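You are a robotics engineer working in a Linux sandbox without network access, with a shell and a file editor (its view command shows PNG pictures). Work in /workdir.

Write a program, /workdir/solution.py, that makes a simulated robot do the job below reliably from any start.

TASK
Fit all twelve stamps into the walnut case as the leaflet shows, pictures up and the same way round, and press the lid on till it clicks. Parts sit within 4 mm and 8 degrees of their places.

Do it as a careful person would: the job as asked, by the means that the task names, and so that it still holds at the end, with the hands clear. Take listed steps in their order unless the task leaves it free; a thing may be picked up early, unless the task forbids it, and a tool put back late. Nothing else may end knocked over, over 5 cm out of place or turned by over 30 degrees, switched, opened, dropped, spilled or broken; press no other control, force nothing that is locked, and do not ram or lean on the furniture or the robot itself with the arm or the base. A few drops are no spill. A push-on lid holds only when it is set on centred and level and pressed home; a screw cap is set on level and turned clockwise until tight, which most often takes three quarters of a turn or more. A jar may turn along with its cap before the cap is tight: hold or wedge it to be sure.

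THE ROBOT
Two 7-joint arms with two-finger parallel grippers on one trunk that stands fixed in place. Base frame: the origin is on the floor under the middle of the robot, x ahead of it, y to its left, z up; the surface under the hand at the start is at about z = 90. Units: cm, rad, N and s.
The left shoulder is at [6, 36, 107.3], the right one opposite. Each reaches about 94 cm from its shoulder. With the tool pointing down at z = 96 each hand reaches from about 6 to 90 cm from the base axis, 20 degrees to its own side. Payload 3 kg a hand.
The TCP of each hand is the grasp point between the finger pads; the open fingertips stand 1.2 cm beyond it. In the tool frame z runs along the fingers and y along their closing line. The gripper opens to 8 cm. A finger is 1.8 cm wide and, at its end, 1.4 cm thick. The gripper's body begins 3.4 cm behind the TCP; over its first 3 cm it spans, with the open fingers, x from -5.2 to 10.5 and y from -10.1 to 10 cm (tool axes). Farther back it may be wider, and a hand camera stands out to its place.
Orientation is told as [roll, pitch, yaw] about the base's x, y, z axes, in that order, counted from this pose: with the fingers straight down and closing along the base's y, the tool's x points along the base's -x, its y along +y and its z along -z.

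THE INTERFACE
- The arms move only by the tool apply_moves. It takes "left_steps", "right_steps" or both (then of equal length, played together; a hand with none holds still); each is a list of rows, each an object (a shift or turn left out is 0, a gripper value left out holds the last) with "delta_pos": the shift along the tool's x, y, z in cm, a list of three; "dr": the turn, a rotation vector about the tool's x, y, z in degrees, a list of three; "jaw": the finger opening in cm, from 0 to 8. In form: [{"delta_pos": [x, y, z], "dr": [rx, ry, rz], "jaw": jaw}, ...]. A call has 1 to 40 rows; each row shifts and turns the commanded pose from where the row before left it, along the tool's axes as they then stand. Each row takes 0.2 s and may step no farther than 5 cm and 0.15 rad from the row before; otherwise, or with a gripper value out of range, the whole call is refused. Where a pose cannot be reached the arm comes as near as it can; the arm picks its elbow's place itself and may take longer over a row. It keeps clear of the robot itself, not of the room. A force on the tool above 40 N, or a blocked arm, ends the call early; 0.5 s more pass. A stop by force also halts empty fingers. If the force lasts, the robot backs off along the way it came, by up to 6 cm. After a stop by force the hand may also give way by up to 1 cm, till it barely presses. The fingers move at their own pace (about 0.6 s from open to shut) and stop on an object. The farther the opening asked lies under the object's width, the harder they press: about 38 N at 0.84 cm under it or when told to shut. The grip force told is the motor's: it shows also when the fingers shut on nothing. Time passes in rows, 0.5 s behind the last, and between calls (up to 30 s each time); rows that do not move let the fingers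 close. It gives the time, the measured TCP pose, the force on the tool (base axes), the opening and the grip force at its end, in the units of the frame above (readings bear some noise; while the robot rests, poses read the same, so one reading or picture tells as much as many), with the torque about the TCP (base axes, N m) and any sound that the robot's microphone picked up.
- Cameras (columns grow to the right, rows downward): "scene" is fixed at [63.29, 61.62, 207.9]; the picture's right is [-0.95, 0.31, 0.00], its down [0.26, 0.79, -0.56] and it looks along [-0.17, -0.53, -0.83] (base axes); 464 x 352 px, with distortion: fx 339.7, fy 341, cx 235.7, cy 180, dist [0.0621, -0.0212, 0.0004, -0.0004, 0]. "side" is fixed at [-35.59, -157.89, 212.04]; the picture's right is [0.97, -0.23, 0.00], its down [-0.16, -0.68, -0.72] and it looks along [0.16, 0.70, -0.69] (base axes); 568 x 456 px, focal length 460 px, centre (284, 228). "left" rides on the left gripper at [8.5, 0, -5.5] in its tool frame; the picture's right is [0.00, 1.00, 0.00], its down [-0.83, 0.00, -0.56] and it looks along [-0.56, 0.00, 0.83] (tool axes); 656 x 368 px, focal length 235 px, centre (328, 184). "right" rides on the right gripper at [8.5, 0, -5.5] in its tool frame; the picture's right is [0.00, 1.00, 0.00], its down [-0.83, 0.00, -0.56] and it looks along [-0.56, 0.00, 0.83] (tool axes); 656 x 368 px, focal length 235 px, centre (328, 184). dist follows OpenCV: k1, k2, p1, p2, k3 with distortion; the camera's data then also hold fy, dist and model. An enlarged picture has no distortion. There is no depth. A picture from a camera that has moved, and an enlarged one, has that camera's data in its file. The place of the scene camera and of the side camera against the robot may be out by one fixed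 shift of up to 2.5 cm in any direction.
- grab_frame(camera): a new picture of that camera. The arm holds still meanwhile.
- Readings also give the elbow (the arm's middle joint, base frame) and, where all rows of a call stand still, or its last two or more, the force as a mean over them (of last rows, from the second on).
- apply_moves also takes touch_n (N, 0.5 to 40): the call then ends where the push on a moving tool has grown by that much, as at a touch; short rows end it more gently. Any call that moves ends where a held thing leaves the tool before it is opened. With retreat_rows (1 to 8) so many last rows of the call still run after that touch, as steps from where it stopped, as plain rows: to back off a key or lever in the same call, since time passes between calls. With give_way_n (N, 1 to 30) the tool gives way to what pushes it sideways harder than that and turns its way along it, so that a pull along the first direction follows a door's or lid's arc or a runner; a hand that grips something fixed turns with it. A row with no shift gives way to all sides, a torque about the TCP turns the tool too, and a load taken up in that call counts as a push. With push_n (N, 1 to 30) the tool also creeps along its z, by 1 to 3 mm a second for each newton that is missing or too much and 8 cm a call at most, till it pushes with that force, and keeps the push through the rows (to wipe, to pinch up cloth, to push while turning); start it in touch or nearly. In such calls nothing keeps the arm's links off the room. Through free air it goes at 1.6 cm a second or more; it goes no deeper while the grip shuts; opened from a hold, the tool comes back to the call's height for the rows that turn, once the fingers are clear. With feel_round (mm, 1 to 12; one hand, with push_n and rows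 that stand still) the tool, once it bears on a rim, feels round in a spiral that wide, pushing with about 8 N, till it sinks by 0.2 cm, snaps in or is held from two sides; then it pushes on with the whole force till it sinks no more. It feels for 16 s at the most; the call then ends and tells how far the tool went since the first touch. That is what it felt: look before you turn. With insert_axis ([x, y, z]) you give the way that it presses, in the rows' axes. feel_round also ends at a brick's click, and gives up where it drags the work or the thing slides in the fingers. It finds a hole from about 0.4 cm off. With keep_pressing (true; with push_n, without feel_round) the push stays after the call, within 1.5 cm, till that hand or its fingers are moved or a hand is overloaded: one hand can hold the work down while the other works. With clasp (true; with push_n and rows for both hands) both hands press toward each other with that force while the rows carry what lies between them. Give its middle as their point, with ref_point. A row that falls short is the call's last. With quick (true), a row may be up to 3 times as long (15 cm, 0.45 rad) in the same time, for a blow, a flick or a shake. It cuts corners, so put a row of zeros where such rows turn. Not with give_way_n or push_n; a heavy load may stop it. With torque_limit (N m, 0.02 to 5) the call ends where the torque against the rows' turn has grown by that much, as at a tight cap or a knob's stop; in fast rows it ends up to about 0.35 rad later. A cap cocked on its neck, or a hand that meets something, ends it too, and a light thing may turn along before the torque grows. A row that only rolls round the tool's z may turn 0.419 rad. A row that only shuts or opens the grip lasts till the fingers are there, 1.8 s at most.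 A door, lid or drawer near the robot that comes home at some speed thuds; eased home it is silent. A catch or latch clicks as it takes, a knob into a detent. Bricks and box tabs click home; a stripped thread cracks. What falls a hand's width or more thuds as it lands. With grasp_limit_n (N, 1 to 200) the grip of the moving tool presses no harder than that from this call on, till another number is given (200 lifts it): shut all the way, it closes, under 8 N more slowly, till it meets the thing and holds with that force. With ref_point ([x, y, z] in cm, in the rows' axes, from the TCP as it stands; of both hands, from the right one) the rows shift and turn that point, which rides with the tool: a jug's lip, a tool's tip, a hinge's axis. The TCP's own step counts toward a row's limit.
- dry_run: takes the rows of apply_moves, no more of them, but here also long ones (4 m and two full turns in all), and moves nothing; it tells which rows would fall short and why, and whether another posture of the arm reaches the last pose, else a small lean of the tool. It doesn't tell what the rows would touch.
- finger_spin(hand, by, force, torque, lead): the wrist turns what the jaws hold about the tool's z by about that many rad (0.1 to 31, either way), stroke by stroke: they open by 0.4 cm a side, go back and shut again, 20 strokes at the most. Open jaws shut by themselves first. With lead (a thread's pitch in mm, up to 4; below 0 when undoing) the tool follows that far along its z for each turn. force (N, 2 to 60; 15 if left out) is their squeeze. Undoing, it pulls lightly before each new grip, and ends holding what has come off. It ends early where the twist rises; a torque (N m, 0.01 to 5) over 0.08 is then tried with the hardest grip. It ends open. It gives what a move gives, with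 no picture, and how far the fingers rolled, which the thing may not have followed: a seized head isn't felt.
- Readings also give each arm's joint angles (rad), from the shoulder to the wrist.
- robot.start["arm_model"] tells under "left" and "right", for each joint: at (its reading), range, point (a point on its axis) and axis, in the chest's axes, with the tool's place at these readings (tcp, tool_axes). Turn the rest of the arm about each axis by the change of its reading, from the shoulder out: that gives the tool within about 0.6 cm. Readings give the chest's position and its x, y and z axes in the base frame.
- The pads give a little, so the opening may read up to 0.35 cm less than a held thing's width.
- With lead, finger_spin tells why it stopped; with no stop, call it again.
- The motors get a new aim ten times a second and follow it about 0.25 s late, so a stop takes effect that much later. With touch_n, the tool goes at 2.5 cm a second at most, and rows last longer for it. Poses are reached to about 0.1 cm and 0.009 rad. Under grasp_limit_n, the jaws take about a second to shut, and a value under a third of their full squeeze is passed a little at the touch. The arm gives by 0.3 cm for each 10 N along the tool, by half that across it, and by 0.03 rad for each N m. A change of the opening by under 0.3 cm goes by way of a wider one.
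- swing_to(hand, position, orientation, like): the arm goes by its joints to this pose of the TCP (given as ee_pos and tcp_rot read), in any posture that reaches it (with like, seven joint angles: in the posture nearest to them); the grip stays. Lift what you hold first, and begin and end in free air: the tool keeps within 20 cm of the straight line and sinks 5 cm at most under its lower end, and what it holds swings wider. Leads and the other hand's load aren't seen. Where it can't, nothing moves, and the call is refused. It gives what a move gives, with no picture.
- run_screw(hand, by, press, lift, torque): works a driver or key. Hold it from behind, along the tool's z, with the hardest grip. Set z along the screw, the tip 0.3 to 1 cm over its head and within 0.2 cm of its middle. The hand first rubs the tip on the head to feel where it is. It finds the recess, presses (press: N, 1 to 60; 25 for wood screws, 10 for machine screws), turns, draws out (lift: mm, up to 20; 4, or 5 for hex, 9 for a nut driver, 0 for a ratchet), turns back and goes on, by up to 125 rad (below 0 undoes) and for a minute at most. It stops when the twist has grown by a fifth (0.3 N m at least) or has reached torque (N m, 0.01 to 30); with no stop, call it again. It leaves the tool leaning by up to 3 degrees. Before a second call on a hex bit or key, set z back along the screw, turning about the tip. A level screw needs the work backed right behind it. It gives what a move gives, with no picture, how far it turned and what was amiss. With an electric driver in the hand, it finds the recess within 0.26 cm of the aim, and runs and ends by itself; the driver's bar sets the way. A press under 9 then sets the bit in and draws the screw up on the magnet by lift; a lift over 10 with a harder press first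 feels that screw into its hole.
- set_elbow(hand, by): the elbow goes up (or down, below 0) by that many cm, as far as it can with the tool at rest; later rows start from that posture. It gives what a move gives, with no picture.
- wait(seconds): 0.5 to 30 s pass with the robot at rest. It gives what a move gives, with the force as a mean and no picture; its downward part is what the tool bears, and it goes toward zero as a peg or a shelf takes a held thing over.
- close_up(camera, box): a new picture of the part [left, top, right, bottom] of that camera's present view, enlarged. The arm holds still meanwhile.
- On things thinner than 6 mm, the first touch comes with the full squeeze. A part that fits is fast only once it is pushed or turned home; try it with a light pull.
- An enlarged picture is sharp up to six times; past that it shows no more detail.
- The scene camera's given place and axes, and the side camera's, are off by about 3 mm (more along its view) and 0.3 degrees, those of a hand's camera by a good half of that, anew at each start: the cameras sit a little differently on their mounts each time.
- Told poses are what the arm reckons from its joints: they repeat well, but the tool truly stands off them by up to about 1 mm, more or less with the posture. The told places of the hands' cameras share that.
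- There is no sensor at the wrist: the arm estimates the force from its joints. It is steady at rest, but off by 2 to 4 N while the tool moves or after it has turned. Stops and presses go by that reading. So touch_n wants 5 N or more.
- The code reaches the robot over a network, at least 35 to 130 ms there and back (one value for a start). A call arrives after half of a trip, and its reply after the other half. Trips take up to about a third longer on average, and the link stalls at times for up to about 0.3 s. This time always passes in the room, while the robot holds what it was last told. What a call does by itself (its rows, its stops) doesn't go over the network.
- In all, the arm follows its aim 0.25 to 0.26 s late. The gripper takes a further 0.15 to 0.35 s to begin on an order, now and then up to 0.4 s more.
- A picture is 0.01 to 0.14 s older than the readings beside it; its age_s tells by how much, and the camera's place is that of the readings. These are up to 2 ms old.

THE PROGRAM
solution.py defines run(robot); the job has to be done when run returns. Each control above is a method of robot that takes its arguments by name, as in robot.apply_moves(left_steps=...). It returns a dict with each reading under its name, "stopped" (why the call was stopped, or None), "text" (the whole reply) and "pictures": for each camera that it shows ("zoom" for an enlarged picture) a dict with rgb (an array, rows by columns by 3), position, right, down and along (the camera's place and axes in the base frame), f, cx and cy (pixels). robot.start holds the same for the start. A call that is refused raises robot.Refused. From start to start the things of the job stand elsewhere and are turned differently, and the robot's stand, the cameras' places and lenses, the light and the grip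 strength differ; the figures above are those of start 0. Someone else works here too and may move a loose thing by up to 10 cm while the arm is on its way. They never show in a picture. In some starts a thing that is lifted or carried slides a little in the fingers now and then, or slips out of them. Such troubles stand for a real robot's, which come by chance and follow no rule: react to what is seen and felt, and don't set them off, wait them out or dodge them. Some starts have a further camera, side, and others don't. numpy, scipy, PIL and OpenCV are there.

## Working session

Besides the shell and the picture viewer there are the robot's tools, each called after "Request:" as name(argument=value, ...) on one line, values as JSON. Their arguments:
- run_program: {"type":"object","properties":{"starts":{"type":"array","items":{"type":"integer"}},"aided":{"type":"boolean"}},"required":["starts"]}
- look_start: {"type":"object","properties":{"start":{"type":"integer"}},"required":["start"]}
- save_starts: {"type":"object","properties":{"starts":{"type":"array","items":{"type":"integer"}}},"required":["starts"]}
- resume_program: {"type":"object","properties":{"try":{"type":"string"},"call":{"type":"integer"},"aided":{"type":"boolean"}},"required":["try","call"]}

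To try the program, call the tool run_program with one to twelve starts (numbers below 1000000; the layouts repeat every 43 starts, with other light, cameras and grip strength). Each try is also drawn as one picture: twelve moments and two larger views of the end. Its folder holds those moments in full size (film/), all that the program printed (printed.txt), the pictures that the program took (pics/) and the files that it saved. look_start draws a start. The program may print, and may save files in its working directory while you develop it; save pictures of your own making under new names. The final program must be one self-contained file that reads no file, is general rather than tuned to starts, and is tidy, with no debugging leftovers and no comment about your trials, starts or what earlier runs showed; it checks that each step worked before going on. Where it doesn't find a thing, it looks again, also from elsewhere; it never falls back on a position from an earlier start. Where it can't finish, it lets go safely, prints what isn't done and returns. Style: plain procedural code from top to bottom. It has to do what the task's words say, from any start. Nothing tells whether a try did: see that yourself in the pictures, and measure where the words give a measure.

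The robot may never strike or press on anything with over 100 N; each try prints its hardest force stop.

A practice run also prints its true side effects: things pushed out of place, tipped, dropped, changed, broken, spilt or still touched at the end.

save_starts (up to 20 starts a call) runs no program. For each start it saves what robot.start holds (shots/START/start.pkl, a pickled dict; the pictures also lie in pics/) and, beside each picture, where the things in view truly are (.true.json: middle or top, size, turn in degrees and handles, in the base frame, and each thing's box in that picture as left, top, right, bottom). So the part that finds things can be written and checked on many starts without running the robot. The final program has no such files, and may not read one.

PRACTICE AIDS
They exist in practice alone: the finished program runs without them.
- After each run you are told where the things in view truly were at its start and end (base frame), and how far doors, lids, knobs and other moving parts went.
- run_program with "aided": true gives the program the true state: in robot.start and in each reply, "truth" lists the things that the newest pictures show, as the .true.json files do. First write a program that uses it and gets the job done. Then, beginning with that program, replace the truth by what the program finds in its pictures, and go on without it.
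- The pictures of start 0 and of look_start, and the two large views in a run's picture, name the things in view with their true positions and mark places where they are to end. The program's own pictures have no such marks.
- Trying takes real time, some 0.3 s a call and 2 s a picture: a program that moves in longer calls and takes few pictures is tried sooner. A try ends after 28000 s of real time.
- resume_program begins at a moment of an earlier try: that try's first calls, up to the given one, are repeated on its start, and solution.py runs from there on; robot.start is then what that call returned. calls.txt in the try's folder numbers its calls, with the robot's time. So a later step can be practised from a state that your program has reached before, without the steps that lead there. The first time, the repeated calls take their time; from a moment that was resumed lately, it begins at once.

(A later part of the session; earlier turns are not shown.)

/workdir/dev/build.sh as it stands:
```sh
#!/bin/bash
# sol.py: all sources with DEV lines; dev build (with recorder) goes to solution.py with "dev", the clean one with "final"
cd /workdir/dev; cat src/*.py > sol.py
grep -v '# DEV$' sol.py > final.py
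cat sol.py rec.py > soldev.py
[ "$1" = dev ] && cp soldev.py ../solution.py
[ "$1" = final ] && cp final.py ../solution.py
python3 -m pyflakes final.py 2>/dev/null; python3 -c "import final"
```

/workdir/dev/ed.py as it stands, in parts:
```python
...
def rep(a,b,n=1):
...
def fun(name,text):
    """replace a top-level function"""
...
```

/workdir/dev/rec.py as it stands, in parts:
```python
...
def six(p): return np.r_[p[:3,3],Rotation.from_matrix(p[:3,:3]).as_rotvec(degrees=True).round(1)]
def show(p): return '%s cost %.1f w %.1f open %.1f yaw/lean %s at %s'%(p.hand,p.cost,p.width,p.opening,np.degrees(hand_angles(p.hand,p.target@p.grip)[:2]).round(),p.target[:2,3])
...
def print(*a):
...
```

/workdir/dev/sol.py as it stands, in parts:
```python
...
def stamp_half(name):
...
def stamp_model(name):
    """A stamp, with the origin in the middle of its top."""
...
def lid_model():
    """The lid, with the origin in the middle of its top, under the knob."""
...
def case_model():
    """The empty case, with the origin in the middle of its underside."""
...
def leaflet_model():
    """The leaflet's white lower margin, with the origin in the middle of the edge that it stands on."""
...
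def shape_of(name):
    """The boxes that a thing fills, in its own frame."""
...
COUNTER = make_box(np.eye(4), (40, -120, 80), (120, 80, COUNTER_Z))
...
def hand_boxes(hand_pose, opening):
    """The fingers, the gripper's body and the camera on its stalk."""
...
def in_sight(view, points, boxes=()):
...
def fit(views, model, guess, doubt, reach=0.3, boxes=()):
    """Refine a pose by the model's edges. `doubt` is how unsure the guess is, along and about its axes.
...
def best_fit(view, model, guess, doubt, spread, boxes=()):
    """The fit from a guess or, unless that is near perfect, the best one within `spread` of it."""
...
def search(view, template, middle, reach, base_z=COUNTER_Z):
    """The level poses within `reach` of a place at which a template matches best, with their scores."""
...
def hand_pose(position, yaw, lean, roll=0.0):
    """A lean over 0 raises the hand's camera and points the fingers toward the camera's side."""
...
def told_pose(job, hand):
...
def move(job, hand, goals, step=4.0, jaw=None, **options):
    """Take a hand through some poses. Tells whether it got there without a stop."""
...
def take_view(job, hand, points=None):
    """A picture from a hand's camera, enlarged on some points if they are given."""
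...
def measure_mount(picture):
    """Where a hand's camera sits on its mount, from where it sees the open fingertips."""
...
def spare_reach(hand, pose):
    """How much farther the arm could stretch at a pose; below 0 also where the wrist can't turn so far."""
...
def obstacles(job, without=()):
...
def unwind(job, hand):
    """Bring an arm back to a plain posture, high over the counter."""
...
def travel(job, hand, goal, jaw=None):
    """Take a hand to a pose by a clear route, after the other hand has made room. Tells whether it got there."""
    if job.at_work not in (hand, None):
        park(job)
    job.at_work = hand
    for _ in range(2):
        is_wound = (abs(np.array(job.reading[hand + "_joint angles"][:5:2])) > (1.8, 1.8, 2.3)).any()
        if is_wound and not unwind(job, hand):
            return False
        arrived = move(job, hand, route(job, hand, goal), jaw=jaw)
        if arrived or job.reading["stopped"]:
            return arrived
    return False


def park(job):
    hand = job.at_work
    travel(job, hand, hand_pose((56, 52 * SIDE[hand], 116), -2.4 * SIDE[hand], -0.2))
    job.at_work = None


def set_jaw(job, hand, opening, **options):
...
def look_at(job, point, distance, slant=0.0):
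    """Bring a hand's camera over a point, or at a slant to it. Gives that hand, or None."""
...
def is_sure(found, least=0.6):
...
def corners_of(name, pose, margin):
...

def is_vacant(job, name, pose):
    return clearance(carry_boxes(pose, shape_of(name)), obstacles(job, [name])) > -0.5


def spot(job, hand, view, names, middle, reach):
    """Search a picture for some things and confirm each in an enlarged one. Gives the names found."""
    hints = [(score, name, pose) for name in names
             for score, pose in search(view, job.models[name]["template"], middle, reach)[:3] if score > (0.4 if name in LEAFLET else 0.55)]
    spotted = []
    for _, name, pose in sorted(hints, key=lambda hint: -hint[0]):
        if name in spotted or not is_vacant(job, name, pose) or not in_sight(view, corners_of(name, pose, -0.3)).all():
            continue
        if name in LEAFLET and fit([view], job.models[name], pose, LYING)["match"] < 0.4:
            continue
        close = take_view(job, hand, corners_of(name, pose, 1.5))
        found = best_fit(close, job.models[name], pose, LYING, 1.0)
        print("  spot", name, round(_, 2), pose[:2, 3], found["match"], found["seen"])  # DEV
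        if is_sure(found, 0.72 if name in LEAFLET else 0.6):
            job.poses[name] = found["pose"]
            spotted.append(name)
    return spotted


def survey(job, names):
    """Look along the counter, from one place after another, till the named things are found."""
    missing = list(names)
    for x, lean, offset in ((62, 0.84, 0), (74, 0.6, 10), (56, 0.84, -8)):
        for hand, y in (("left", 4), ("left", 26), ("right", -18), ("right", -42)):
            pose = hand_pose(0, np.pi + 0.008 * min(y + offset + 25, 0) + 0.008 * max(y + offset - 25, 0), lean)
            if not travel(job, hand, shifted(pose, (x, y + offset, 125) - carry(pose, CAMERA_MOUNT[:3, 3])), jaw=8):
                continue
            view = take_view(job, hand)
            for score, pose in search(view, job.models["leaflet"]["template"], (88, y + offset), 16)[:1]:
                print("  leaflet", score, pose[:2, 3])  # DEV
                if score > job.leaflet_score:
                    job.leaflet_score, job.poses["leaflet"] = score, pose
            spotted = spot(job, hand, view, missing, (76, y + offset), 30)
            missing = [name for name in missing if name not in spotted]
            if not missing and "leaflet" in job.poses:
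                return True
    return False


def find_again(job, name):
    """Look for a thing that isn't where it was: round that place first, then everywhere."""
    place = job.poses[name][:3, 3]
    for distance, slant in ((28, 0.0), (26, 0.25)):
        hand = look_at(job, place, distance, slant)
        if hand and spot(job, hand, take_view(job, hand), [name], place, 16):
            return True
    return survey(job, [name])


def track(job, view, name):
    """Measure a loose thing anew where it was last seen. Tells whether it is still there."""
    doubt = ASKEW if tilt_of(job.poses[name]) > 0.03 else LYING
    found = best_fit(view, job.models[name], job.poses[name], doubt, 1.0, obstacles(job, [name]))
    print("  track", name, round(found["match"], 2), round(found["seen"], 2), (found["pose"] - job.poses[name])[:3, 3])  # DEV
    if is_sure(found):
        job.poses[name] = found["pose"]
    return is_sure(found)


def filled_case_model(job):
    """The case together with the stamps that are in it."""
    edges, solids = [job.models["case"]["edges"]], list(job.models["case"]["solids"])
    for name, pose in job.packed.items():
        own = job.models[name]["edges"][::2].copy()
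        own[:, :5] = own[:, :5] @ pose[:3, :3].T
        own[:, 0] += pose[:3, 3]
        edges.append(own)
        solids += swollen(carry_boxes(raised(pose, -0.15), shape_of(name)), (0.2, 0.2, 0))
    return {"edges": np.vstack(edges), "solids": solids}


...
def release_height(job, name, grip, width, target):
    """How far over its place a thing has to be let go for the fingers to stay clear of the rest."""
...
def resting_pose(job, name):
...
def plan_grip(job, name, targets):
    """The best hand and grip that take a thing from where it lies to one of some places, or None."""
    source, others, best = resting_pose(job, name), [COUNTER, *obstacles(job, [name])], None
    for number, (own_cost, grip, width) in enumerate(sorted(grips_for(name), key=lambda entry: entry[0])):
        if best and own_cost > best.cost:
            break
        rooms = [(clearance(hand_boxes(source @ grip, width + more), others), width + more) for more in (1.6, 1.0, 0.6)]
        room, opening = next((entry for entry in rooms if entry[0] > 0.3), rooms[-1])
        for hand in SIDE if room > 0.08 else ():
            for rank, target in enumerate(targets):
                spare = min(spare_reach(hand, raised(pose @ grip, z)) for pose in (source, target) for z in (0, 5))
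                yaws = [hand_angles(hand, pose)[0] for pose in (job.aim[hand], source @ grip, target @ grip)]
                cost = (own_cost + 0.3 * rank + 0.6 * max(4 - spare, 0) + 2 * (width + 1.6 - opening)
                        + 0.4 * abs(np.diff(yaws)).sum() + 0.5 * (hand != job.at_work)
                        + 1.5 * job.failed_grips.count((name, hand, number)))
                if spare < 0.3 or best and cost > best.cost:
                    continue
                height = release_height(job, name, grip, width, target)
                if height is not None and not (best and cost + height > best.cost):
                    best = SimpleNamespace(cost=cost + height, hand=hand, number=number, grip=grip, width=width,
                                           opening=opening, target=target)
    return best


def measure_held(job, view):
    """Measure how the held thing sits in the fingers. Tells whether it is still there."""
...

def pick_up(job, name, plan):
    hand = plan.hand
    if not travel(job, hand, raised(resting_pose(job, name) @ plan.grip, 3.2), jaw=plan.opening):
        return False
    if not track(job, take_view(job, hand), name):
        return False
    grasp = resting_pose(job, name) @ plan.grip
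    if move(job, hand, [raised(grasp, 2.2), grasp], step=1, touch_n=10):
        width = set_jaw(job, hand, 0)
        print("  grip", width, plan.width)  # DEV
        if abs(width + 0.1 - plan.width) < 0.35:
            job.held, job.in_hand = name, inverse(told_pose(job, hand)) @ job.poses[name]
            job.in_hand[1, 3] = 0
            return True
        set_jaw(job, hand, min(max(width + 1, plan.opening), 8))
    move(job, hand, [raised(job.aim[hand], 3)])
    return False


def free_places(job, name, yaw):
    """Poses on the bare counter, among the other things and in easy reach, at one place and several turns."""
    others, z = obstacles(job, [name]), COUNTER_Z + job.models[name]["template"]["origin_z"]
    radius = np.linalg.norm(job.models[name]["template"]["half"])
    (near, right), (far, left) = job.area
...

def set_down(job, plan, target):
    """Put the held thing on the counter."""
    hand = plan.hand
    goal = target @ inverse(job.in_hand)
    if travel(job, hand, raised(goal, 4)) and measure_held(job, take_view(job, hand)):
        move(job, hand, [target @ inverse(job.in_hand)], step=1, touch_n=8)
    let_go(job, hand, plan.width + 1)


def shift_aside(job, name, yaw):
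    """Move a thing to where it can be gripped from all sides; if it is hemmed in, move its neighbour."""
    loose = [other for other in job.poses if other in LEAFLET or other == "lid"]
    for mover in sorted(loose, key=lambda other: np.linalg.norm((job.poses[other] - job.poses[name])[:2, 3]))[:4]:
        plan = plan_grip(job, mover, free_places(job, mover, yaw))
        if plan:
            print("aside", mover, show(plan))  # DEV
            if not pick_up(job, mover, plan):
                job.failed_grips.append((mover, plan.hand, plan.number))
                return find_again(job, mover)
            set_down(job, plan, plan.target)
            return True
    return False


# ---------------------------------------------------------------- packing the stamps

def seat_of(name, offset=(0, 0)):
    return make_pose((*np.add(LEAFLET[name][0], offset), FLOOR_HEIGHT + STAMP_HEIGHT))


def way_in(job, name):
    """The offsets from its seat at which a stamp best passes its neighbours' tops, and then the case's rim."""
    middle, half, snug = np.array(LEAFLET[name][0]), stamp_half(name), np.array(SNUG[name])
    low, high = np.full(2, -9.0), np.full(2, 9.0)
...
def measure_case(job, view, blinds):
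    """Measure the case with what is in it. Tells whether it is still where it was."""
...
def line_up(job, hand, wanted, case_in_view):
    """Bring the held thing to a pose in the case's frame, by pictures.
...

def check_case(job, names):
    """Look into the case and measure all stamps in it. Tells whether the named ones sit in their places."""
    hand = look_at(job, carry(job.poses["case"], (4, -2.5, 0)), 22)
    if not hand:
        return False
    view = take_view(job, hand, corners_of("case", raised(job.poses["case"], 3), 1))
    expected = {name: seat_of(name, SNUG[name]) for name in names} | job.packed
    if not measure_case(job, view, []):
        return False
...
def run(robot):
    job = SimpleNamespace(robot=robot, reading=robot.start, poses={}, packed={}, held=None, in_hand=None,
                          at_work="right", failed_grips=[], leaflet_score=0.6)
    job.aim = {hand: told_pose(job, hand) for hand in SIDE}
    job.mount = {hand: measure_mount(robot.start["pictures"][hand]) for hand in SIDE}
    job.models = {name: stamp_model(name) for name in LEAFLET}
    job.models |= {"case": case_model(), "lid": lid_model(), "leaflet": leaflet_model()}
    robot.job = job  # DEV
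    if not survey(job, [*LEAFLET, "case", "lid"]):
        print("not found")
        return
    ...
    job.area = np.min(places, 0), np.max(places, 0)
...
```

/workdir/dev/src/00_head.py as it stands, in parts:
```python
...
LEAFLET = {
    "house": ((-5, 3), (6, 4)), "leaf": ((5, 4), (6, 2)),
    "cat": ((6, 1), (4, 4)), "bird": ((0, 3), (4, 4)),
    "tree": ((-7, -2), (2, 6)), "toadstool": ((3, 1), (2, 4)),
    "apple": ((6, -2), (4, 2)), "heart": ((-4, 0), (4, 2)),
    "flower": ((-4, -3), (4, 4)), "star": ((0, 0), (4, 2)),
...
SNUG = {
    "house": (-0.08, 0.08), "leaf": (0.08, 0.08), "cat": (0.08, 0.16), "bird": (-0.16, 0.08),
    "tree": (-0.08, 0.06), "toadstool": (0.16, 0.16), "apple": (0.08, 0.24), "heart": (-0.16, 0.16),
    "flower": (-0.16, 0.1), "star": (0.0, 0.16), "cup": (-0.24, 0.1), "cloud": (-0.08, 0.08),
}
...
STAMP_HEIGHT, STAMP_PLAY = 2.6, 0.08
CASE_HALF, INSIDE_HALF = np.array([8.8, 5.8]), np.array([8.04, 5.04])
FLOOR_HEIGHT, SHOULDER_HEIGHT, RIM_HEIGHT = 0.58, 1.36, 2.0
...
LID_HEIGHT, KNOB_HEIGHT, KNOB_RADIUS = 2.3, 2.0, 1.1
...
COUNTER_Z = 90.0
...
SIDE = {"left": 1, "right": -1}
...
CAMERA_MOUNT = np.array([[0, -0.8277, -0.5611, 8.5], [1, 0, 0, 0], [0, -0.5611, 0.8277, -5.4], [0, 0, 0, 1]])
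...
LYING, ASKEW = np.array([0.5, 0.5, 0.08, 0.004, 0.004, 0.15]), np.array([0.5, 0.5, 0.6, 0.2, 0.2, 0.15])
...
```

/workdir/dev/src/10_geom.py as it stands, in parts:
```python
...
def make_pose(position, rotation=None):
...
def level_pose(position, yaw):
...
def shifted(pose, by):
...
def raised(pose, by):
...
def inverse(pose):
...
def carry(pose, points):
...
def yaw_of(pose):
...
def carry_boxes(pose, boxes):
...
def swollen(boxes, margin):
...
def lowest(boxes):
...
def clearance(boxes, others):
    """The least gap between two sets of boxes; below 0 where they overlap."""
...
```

```bash
cd /workdir/dev; for s in 0 2 11; do ./d 012_start$s | grep -v "spot\|leaflet"; echo; done
```

```text
 24 case .93 .34 [.08 -.04 .05 .1 .2 0] [0 .]
 24 rim [0 0 .01 0 0 0]
 24 lid right cost 2.7 w 2.2 open 3.8 yaw/lean [179. 20.] at [76. 2.02]
 26 track lid .98 .72 [-.01 -.07 .03]
 28 grip 2.08 2.2
 30 held .99 .73 [0 .1 -.04 0 -.1 -.1] loose .99 [0 .1 -.04 -.1 -.1 -.1]
 30 case .83 .28 [-.02 -.03 -.06 .2 .1 0] [.01 0]
 30 miss [-.06 .22 1.07 .1 -.1 -.4]
 32 held .99 .73 [0 0 0 0 0 -.] loose .99 [0 0 0 0 0 -.]
 32 case .87 .28 [-.01 -.02 .05 .3 .1 0] [.01 0]
 32 miss [-.04 0 -.07 .1 -.1 .1]
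 34 held .99 .73 [0 0 0 0 0 -.] loose .99 [0 0 0 0 0 -.]
 34 miss [-.02 -.06 -.04 .1 -.1 .1]
 36 held .99 .73 [0 0 0 0 0 .] loose .99 [0 0 0 0 0 .]
 36 miss [.01 .05 .05 .1 -.1 .1]
 38 held .99 .73 [0 0 0 0 0 .] loose .99 [0 0 0 0 0 .]
 38 miss [-.02 -.06 .02 .1 -.1 .1]
 39 LID over 48.8 [.1 -.2 2.61 -.1 -.1 .1] [.7, -.5, -1.7] [-.05, -.12, .01] []
 39 true [.1 0 5.2] -91.0 -91.0 [94.0, 98.3] [76.0, 2.2, 91.0]
 40 STOP stopped in row 16 (right hand): the force on the tool changed by as much as was asked; the commanded pose now lies on the row's line, as far along as the tool got
 40 MISS [.29 .01 -.69 .3 .1 -.2] ["stopped in row 16 (right hand): the force on the tool changed by as much as was asked; the commanded pose now lies on the row's line, as far along as the tool got"]
 41 LID touch 52.9 [.12 -.15 .18 -.1 -.2 .1] [-.7, 1.7, 1.2] [-.11, -.04, .05] ["stopped in row 16 (right hand): the force on the tool changed by as much as was asked; the commanded pose now lies on the row's line, as far along as the tool got"]
 41 true [0 0 2.7] -91.0 -91.0 [91.5, 95.9] [76.0, 2.2, 91.0]
 43 LID feel 70.1 [-.2 -.17 .02 -.5 -.3 -.2] [1.2, .8, 6.5] [.15, .12, -.27] ['the right tool went since the first touch: [.02, -.35, -.14]']
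 43 true [-.1 0 2.7] -92.0 -92.0 [91.5, 95.9] [76.2, 1.9, 91.0]
 44 SOUND ['heard: snap']
 44 MISS [.52 -.05 -1.3 0 .6 .1] []
 45 LID press 74.2 [-.16 -.22 -.08 -1. -.3 -.2] [-4.5, -2.6, 27.4] [-.15, -.06, -.03] ['heard: snap']
 45 true [0 0 2.6] -92.0 -92.0 [91.4, 95.8] [76.1, 1.9, 91.0]
 47 MISS [-.77 .06 1.82 -.2 -1.2 -.1] []
 48 LID off 77.4 [-.22 -.12 .44 .2 -.1 -.2] [.1, .7, -.4] [-.21, -.14, .19] []
 48 true [0 0 2.6] -92.0 -92.0 [91.4, 95.8] [76.2, 1.8, 91.0]

 28 case .93 .34 [.22 -.07 -.09 -.1 .1 .2] [0 .]
 28 rim [0 0 .01 0 0 0]
 28 lid right cost 1.1 w 2.2 open 3.8 yaw/lean [148. .] at [74.18 -2.89]
 30 track lid .98 .89 [-.02 .01 0]
 32 grip 2.06 2.2
 34 held .98 .72 [-.03 -.04 .01 0 0 0] loose .98 [-.03 -.04 .01 0 0 0]
 34 case .85 .07 [-.05 -.01 -.04 -.1 0 .1] [.05 .03]
 34 miss [.11 -.05 1.12 .1 .1 .2]
 36 held .98 .71 [0 0 0 0 0 .] loose .98 [0 0 0 0 0 .]
 36 case .88 .07 [-.03 .03 -.03 -.1 0 0] [.05 .03]
 36 miss [.11 .06 .02 .1 .1 -.2]
 38 held .98 .72 [0 0 0 0 0 -.] loose .98 [0 0 0 0 0 -.]
 38 case .89 .06 [-.02 .04 -.03 -.1 .1 .1] [.05 .03]
 38 miss [.01 -.07 .04 .1 .1 .1]
 40 held .98 .71 [0 0 0 0 0 .] loose .98 [0 0 0 0 0 .]
 40 case .92 .07 [0 -.05 0 -.1 0 0] [.05 .03]
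 40 miss [-.02 .03 -.04 .1 .1 .2]
 42 held .97 .72 [0 0 0 0 0 -.] loose .97 [0 0 0 0 0 -.]
 42 miss [.04 0 .02 0 .1 -.3]
 44 held .98 .72 [0 0 0 0 0 -.] loose .98 [0 0 0 0 0 -.]
 44 miss [.04 -.01 0 0 .1 .1]
 45 LID over 54.8 [-.09 -.06 2.64 .1 0 .1] [.1, -1.3, -.6] [.04, -.06, -.06] []
 45 true [0 0 5.] -92.0 -92.0 [93.8, 98.2] [74.1, -2.7, 91.0]
 46 STOP stopped in row 16 (right hand): the force on the tool changed by as much as was asked; the commanded pose now lies on the row's line, as far along as the tool got
 46 MISS [-.06 .04 -.87 .1 .1 -.3] ["stopped in row 16 (right hand): the force on the tool changed by as much as was asked; the commanded pose now lies on the row's line, as far along as the tool got"]
 47 LID touch 58.8 [-.19 -.09 .32 .1 0 .1] [-.7, 1.2, -.3] [-.22, .1, .02] ["stopped in row 16 (right hand): the force on the tool changed by as much as was asked; the commanded pose now lies on the row's line, as far along as the tool got"]
 47 true [0 0 2.7] -92.0 -92.0 [91.5, 95.9] [74.1, -2.6, 91.0]
 49 LID feel 76.0 [.15 -.08 .27 .4 .3 -.8] [2.4, 1.4, 6.9] [.02, .26, .0] ['the right tool went since the first touch: [-.02, -.34, -.04]']
 49 true [0 0 2.7] -95.0 -95.0 [91.5, 95.9] [74.1, -2.9, 91.0]
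 50 SOUND ['heard: snap']
 50 MISS [.02 -.05 -1.4 .4 .1 -.5] []
 51 LID press 80.0 [.12 -.05 .17 .6 .6 -.3] [-2.1, -.3, 25.1] [-.1, .24, .11] ['heard: snap']
 51 true [0 0 2.6] -95.0 -95.0 [91.4, 95.8] [74.1, -2.9, 91.0]
 53 MISS [-.08 .16 1.87 -.7 -.1 0] []
 54 LID off 83.3 [.21 -.19 .8 .2 .1 -.3] [-.1, .0, -1.0] [-.1, .05, -.01] []
 54 true [0 0 2.6] -95.0 -95.0 [91.4, 95.8] [74.2, -2.9, 91.0]

 28 case .88 .39 [.11 -.28 0 0 0 .4] [0 .]
 28 rim [0 0 .01 0 0 0]
 28 lid right cost 3.4 w 2.2 open 3.8 yaw/lean [214. 20.] at [75.64 5.71]
 30 track lid .98 .74 [-.01 -.04 0]
 32 grip 2.07 2.2
 34 held .99 .65 [.1 .07 -.03 .1 -.2 0] loose .99 [.1 .07 -.02 .2 -.2 0]
 34 case .76 .21 [.06 -.02 -.01 -.1 .1 0] [.01 .01]
 34 miss [.02 .04 .97 .1 -.1 -.2]
 36 held .99 .65 [0 0 0 0 0 .] loose .99 [0 0 0 .1 0 0]
 36 case .76 .2 [0 0 -.03 -.2 .1 0] [.01 .01]
 36 miss [-.03 .02 .02 .1 -.2 -.2]
 38 held .99 .65 [0 0 0 0 0 .] loose .99 [0 0 0 0 0 .]
 38 miss [.02 .03 0 .1 .1 .4]
 40 held .99 .65 [0 0 0 0 0 .] loose .99 [0 0 0 0 0 .]
 40 miss [.02 .01 0 .1 .1 -.2]
 41 LID over 56.4 [.14 -.05 2.58 0 -.1 -.1] [-.2, .6, -1.9] [.08, -.33, .05] []
 41 true [0 .1 5.1] -176.0 -176.0 [93.9, 98.3] [75.7, 5.6, 91.0]
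 42 STOP stopped in row 16 (right hand): the force on the tool changed by as much as was asked; the commanded pose now lies on the row's line, as far along as the tool got
 42 MISS [.15 .04 -.66 0 .1 .3] ["stopped in row 16 (right hand): the force on the tool changed by as much as was asked; the commanded pose now lies on the row's line, as far along as the tool got"]
 43 LID touch 60.6 [.05 -.1 .2 .1 0 -.2] [-1.4, -.4, 2.2] [.0, -.06, -.06] ["stopped in row 16 (right hand): the force on the tool changed by as much as was asked; the commanded pose now lies on the row's line, as far along as the tool got"]
 43 true [-.1 0 2.7] -176.0 -176.0 [91.5, 95.9] [75.7, 5.6, 91.0]
 45 LID feel 78.0 [-.18 -.07 .19 .2 -.4 .8] [-.4, -4.8, 7.4] [.07, -.06, -.23] ['the right tool went since the first touch: [-.24, -.02, -.03]']
 45 true [-.1 0 2.7] -171.0 -171.0 [91.5, 95.9] [75.5, 5.6, 91.0]
 46 SOUND ['heard: snap']
 46 MISS [.49 -.03 -1.3 -.2 .6 .5] []
 47 LID press 82.1 [-.17 -.02 .08 .5 -.9 .3] [-1.8, -4.5, 28.5] [-.34, .14, .08] ['heard: snap']
 47 true [0 0 2.6] -172.0 -172.0 [91.4, 95.8] [75.4, 5.7, 91.0]
 49 MISS [-.73 -.21 1.8 .1 -1.3 0] []
 50 LID off 85.1 [-.35 .11 .64 -.1 .2 .3] [-.8, 2.5, .9] [-.26, -.06, -.16] []
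 50 true [0 0 2.6] -172.0 -172.0 [91.4, 95.8] [75.5, 5.7, 91.0]
```

```bash
cd /workdir/dev
cat > src/80_lid.py <<'E'


# ---------------------------------------------------------------- the lid

def peeping_pose(job, hand, over_case):
    """Where to hold the lid, in the case's frame, so that the hand's camera sees the case beside it."""
    grip, options = inverse(job.in_hand), []
    camera_side = carry(over_case @ grip, CAMERA_MOUNT[:3, 3]) - over_case[:3, 3]
    for angle in np.arange(12) * np.pi / 6:
        by = 7 * np.array([np.cos(angle), np.sin(angle), 0])
        pose = job.poses["case"] @ shifted(over_case, by)
        room = clearance(carry_boxes(pose, shape_of("lid")) + hand_boxes(pose @ grip, 3), obstacles(job, ["lid"]))
        options.append((room > 0.4 and spare_reach(hand, pose @ grip) > 1, -by @ camera_side, by))
    return shifted(over_case, max(options, key=lambda option: option[:2])[2])


def press_on(job, plan):
    """Set the held lid on the case, press it and let go. Tells whether it clicked."""
    hand, seat = plan.hand, inverse(job.poses["case"]) @ plan.target
    over_case = raised(seat, FLOOR_HEIGHT + STAMP_HEIGHT - SHOULDER_HEIGHT + 0.8)
    for _ in range(3):
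        beside = peeping_pose(job, hand, over_case)
        if not travel(job, hand, job.poses["case"] @ raised(beside, 1) @ inverse(job.in_hand)):
            return False
        case = line_up(job, hand, beside, case_in_view=True)
        if case is None or not move(job, hand, [case @ over_case @ inverse(job.in_hand)], step=1.5):
            return False
        case = line_up(job, hand, over_case, case_in_view=False)
        if case is None:
            return False
        move(job, hand, [case @ raised(seat, -0.5) @ inverse(job.in_hand)], step=0.25, touch_n=7)
        clicked, view = "snap" in job.reading["text"], take_view(job, hand)
        if not measure_held(job, view):
            return False
        off = inverse(job.poses["case"] @ seat) @ view["hand"] @ job.in_hand
        print("  lid on", six(off), clicked)  # DEV
        if corners_of("lid", off, 0)[:, 2].max() > 0.65:
            continue
        for depth in (1.5, 2.2):
            if not clicked:
                move(job, hand, [raised(job.aim[hand], -depth), job.aim[hand]], step=0.15, touch_n=33)
                clicked = "snap" in job.reading["text"]
        if clicked:
            let_go(job, hand, plan.width + 2)
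            return True
    return False


def close_lid(job):
    for _ in range(4):
        seats = [level_pose((0, 0, SHOULDER_HEIGHT + LID_HEIGHT), turn) for turn in (0, np.pi)]
        plan = fetch(job, "lid", [job.poses["case"] @ seat for seat in seats])
        if not plan:
            return False
        if press_on(job, plan):
            return True
        set_down(job, plan, free_places(job, "lid", 0))
        if not find_again(job, "lid"):
            return False
        uncovered = job.poses["lid"][2, 3] < COUNTER_Z + LID_HEIGHT + 0.3
        if uncovered and not (check_case(job) and fill_case(job)):
            return False
    return False
E
cat > src/90_run.py <<'E'


# ---------------------------------------------------------------- the job

def do_job(job):
    """Gives what is not done, or None."""
    things = [*LEAFLET, "case", "lid"]
    if not survey(job, things):
        return "nothing packed; not found: " + ", ".join(name for name in [*things, "leaflet"] if name not in job.poses)
    places = [job.poses[name][:2, 3] for name in things]
    job.area = np.min(places, 0), np.max(places, 0)
    if not (check_case(job) and fill_case(job)):
        return "the lid is off; not packed: " + ", ".join(name for name in LEAFLET if name not in job.packed)
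    if not close_lid(job):
        return "the lid has not clicked"
    return None


def run(robot):
    job = SimpleNamespace(robot=robot, reading=robot.start, at_work="right", held=None, in_hand=None,
                          poses={}, packed={}, failed_grips=[], leaflet_score=0.6)
    job.aim = {hand: told_pose(job, hand) for hand in SIDE}
    job.mount = {hand: measure_mount(robot.start["pictures"][hand]) for hand in SIDE}
    job.models = {name: stamp_model(name) for name in LEAFLET}
    job.models |= {"case": case_model(), "lid": lid_model(), "leaflet": leaflet_model()}
    robot.job = job  # DEV
    undone = do_job(job)
    park(job)
    print("Not done: " + undone if undone else "All twelve stamps are in their places and the lid has clicked.")
E
cat > /tmp/e.py <<'E'
from ed import *
fun('is_vacant','''
def loose_things(job, place, reach):
    """The stamps outside their seats, and the lid, within `reach` of a place, the nearest first."""
    distances = {name: np.linalg.norm(pose[:2, 3] - place[:2]) for name, pose in job.poses.items()}
    return [name for name in sorted(distances, key=distances.get)
            if distances[name] < reach and name not in ("case", "leaflet")]
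''')
fun('spot','''
def spot(job, hand, view, names, middle, reach):
    """Search a picture for things that lie on the counter and confirm each in an enlarged one.

    Gives the names that are still missing.
    """
    hints = [(score, name, pose) for name in names
             for score, pose in search(view, job.models[name]["template"], middle, reach)[:3]]
    missing = list(names)
    for score, name, pose in sorted(hints, key=lambda hint: -hint[0]):
        least_score, least_match = (0.4, 0.72) if name in LEAFLET else (0.55, 0.6)
        if name not in missing or score < least_score or not in_sight(view, corners_of(name, pose, -0.3)).all():
            continue
        others = obstacles(job, missing)
        if clearance(carry_boxes(pose, shape_of(name)), others) < -0.5:
            continue
        if name in LEAFLET and fit([view], job.models[name], pose, LYING)["match"] < 0.4:
            continue
        close = take_view(job, hand, corners_of(name, pose, 1.5))
        found = best_fit(close, job.models[name], pose, LYING, 1.0, others)
        print("  spot", name, round(score, 2), pose[:2, 3], found["match"], found["seen"])  # DEV
        if is_sure(found, least_match):
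            job.poses[name] = found["pose"]
            missing.remove(name)
    return missing
''')
rep('''            spotted = spot(job, hand, view, missing, (76, y + offset), 30)
            missing = [name for name in missing if name not in spotted]
''','''            missing = spot(job, hand, view, missing, (76, y + offset), 30)
''')
fun('find_again','')
rep('''def filled_case_model(job):''','''def find_again(job, name):
    """Look for a thing that isn't where it was: round that place first, then everywhere."""
    place = np.r_[job.poses.pop(name)[:2, 3], COUNTER_Z + 2]
    for distance, slant in ((28, 0.0), (26, 0.25)):
        hand = look_at(job, place, distance, slant)
        if hand:
            view = take_view(job, hand)
            strayed = [other for other in loose_things(job, place, 12) if not track(job, view, other)]
            if name not in spot(job, hand, view, [name, *strayed], place, 16):
                return True
    return survey(job, [name])


def find_case(job):
    """Look for the case after it has moved: by a stamp in it, if it holds one."""
    packed, job.packed = job.packed, {}
    marker = next(iter(packed), "case")
    job.poses[marker] = job.poses.pop("case")
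    if not find_again(job, marker):
        return False
    case = job.poses.pop(marker) @ inverse(packed.get(marker, np.eye(4)))
    job.poses["case"], job.packed = level_pose((*case[:2, 3], COUNTER_Z), yaw_of(case)), packed
    return True


def filled_case_model(job):''')
rep('opening=opening, target=target)','opening=opening, source=source, target=target)')
fun('pick_up','''
def pick_up(job, name, plan):
    """Grip a thing as planned. Tells whether the hand holds it."""
    hand = plan.hand
    print(name, show(plan))  # DEV
    job.tried_grips.append((name, hand, plan.number))
    if not travel(job, hand, raised(plan.source @ plan.grip, 3.2), jaw=plan.opening):
        return False
    if not track(job, take_view(job, hand), name):
        job.tried_grips.pop()
        return False
    grasp = resting_pose(job, name) @ plan.grip
    if move(job, hand, [raised(grasp, 2.2), grasp], step=1, touch_n=10):
        width = set_jaw(job, hand, 0)
        print("  grip", width, plan.width)  # DEV
        if abs(width + 0.1 - plan.width) < 0.35:
            job.held, job.in_hand = name, inverse(told_pose(job, hand)) @ job.poses[name]
            job.in_hand[1, 3] = 0
            return True
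        set_jaw(job, hand, min(max(width + 1, plan.opening), 8))
    move(job, hand, [raised(job.aim[hand], 3)])
    return False
''')
rep('failed_grips.count','tried_grips.count'); rep('failed_grips=[]','tried_grips=[]')
fun('set_down','''
def set_down(job, plan, targets):
    """Free the hand: put what it still holds at the first of some poses that it gets to, or else back."""
    hand, others = plan.hand, [COUNTER, *obstacles(job, [job.held])]
    for target in [*targets, plan.source]:
        goal = target @ inverse(job.in_hand)
        if job.reading[hand + "_grip_width"] < 1:
            break
        if spare_reach(hand, goal) > 0 and clearance(hand_boxes(goal, plan.width + 1), others) > 0:
            if travel(job, hand, raised(goal, 4)):
                break
    if job.reading[hand + "_grip_width"] > 1:
        measure_held(job, take_view(job, hand))
        height = lowest(carry_boxes(job.aim[hand] @ job.in_hand, shape_of(job.held))) - COUNTER_Z
        move(job, hand, [raised(job.aim[hand], -height)], step=0.5, touch_n=8)
    let_go(job, hand, plan.width + 1)
''')
fun('shift_aside','''
def shift_aside(job, name, yaw):
    """Move a thing to where it can be gripped from all sides; if it is hemmed in, move a neighbour."""
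    for mover in loose_things(job, job.poses[name][:3, 3], 8):
        plan = plan_grip(job, mover, free_places(job, mover, yaw))
        if plan:
            print("ASIDE")  # DEV
            if not pick_up(job, mover, plan):
                return find_again(job, mover)
            set_down(job, plan, [plan.target])
            return abs(job.poses[mover] - plan.target).max() < 0.6 or find_again(job, mover)
    return False


def fetch(job, name, targets):
    """Take up a thing in a grip that suits one of its targets. Gives the plan of that grip, or None."""
    for _ in range(8):
        plan = plan_grip(job, name, targets)
        if plan and pick_up(job, name, plan):
            return plan
        if not (find_again(job, name) if plan else shift_aside(job, name, yaw_of(targets[0]))):
            break
    return None
''')
fun('insert','''
def insert(job, plan):
    """Lower the held stamp into its place and let go. Tells whether it went in."""
    hand, name = plan.hand, job.held
    past_tops, past_rim = way_in(job, name)
    entry, over_rim = raised(seat_of(name, past_tops), STAMP_HEIGHT + 0.3), RIM_HEIGHT - FLOOR_HEIGHT + 0.25
    for _ in range(3):
        seat = job.poses["case"] @ seat_of(name, SNUG[name])
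        if not travel(job, hand, job.poses["case"] @ raised(entry, 1.2) @ inverse(job.in_hand)):
            return False
        case = line_up(job, hand, entry, case_in_view=True)
        grip = inverse(job.in_hand)
        height = release_height(job, name, grip, plan.width, seat)
        if case is None or height is None:
            return False
        stations = [(past_tops, over_rim + 0.2), (past_rim, over_rim), (past_rim, height), (SNUG[name], height)]
        move(job, hand, [case @ raised(seat_of(name, offset), z) @ grip for offset, z in stations], step=0.35, touch_n=8)
        print("  in", height, job.reading[hand + "_contact_force"], job.reading["t"])  # DEV
        view = take_view(job, hand)
        if not measure_held(job, view):
            return False
        off = inverse(seat) @ view["hand"] @ job.in_hand
        print("  off", six(off), corners_of(name, off, 0)[:, 2].max())  # DEV
        if corners_of(name, off, 0)[:, 2].max() < RIM_HEIGHT - FLOOR_HEIGHT - 0.1:
            let_go(job, hand, plan.width + 0.6)
            del job.poses[name]
            job.packed[name] = seat_of(name, SNUG[name])
            return True
    return False
''')
fun('check_case','''
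def is_seated(job, view, name):
    """Measure a stamp in the case. Tells whether it stands on the floor, in its place."""
    case, model = job.poses["case"], job.models[name]
    free = best_fit(view, model, case @ job.packed[name], ASKEW, 0.5)
    flat = best_fit(view, model, case @ job.packed[name], LYING * (1, 1, 0.01, 0.01, 0.01, 1), 0.5)
    off = inverse(case @ seat_of(name)) @ flat["pose"]
    if name == list(job.packed)[-1] or flat["match"] < 0.8 or abs(six(inverse(case @ job.packed[name]) @ flat["pose"])[:2]).max() > 0.04: print("   ", name, round(flat["match"], 2), six(off)[[0, 1, 5]], SNUG[name], "free", round(free["match"], 2), six(inverse(case @ seat_of(name)) @ free["pose"])[2:5])  # DEV
    seated = (is_sure(flat, max(0.6, free["match"] - 0.15)) and abs(off[:2, 3]).max() < 0.42
              and abs(yaw_of(off)) < np.radians(7) and abs(free["pose"][2, 3] - flat["pose"][2, 3]) < 0.55)
    if seated:
        job.packed[name] = inverse(case) @ flat["pose"]
    return seated


def settle_case(job):
    """No stamp can stand in a wall: that tells where the case is, even when the stamps hide its rim."""
    lows, highs = zip(*[(pose[:2, 3] - stamp_half(name), pose[:2, 3] + stamp_half(name))
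                        for name, pose in job.packed.items()], (-INSIDE_HALF, INSIDE_HALF))
    shift = np.max(highs, 0) + np.min(lows, 0)
    if shift.any(): print("  walls", shift)  # DEV
    job.poses["case"] = job.poses["case"] @ make_pose((*shift, 0))
    job.packed = {name: shifted(pose, (*-shift, 0)) for name, pose in job.packed.items()}


def check_case(job):
    """Measure the case and the stamps in it; those not in their places count as loose again.

    Tells whether everything was found.
    """
    doubtful = list(job.packed)
    for offset in ((4, -2.5, 0), (-4, 2.5, 0), (-2, -4, 0)):
        hand = look_at(job, carry(job.poses["case"], offset), 22)
        if not hand:
            return False
        view = take_view(job, hand, corners_of("case", raised(job.poses["case"], 3), 1))
        if measure_case(job, view, []):
            job.poses["case"] = fit([view], job.models["case"], job.poses["case"], LYING * (0.04, 0.04, 0.2, 0.1, 0.1, 0.02),
                                    0.1, swollen(obstacles(job, ["case"]), 0.12))["pose"]
            doubtful = [name for name in doubtful if not is_seated(job, view, name)]
            if not doubtful:
                break
        elif not find_case(job):
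            return False
    for name in doubtful:
        print("  NOT SEATED", name)  # DEV
        job.poses[name] = job.poses["case"] @ job.packed.pop(name)
    settle_case(job)
    return all(find_again(job, name) for name in doubtful)
''')
fun('pack','''
def fill_case(job):
    """Pack the stamps in the leaflet's order. Tells whether all of them sit in their places."""
    attempts = dict.fromkeys(LEAFLET, 0)
    while len(job.packed) < len(LEAFLET):
        name = next(name for name in LEAFLET if name not in job.packed)
        attempts[name] += 1
        plan = attempts[name] <= 6 and fetch(job, name, [job.poses["case"] @ seat_of(name, SNUG[name])])
        if not plan:
            return False
        if not insert(job, plan):
            set_down(job, plan, free_places(job, name, yaw_of(job.poses["case"])))
            if not find_again(job, name):
                return False
        if not check_case(job):
            return False
    return True
''')
rep('''    return is_sure(found)


def let_go''','''    return is_sure(found) and job.reading[job.at_work + "_grip_width"] > 1


def let_go''')
rep('''    hand = job.at_work
    travel(job, hand, hand_pose((56, 52 * SIDE[hand], 116), -2.4 * SIDE[hand], -0.2))
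    job.at_work = None
''','''    hand = job.at_work
    travel(job, hand, hand_pose((56, 52 * SIDE[hand], 116), -2.4 * SIDE[hand], -0.2))
''')
rep('if job.at_work not in (hand, None):','if job.at_work != hand:')
E
./p /tmp/e.py; sed -i '/^LID_ONLY/d' rec.py; ./build.sh dev
```

```text
(no output)
```

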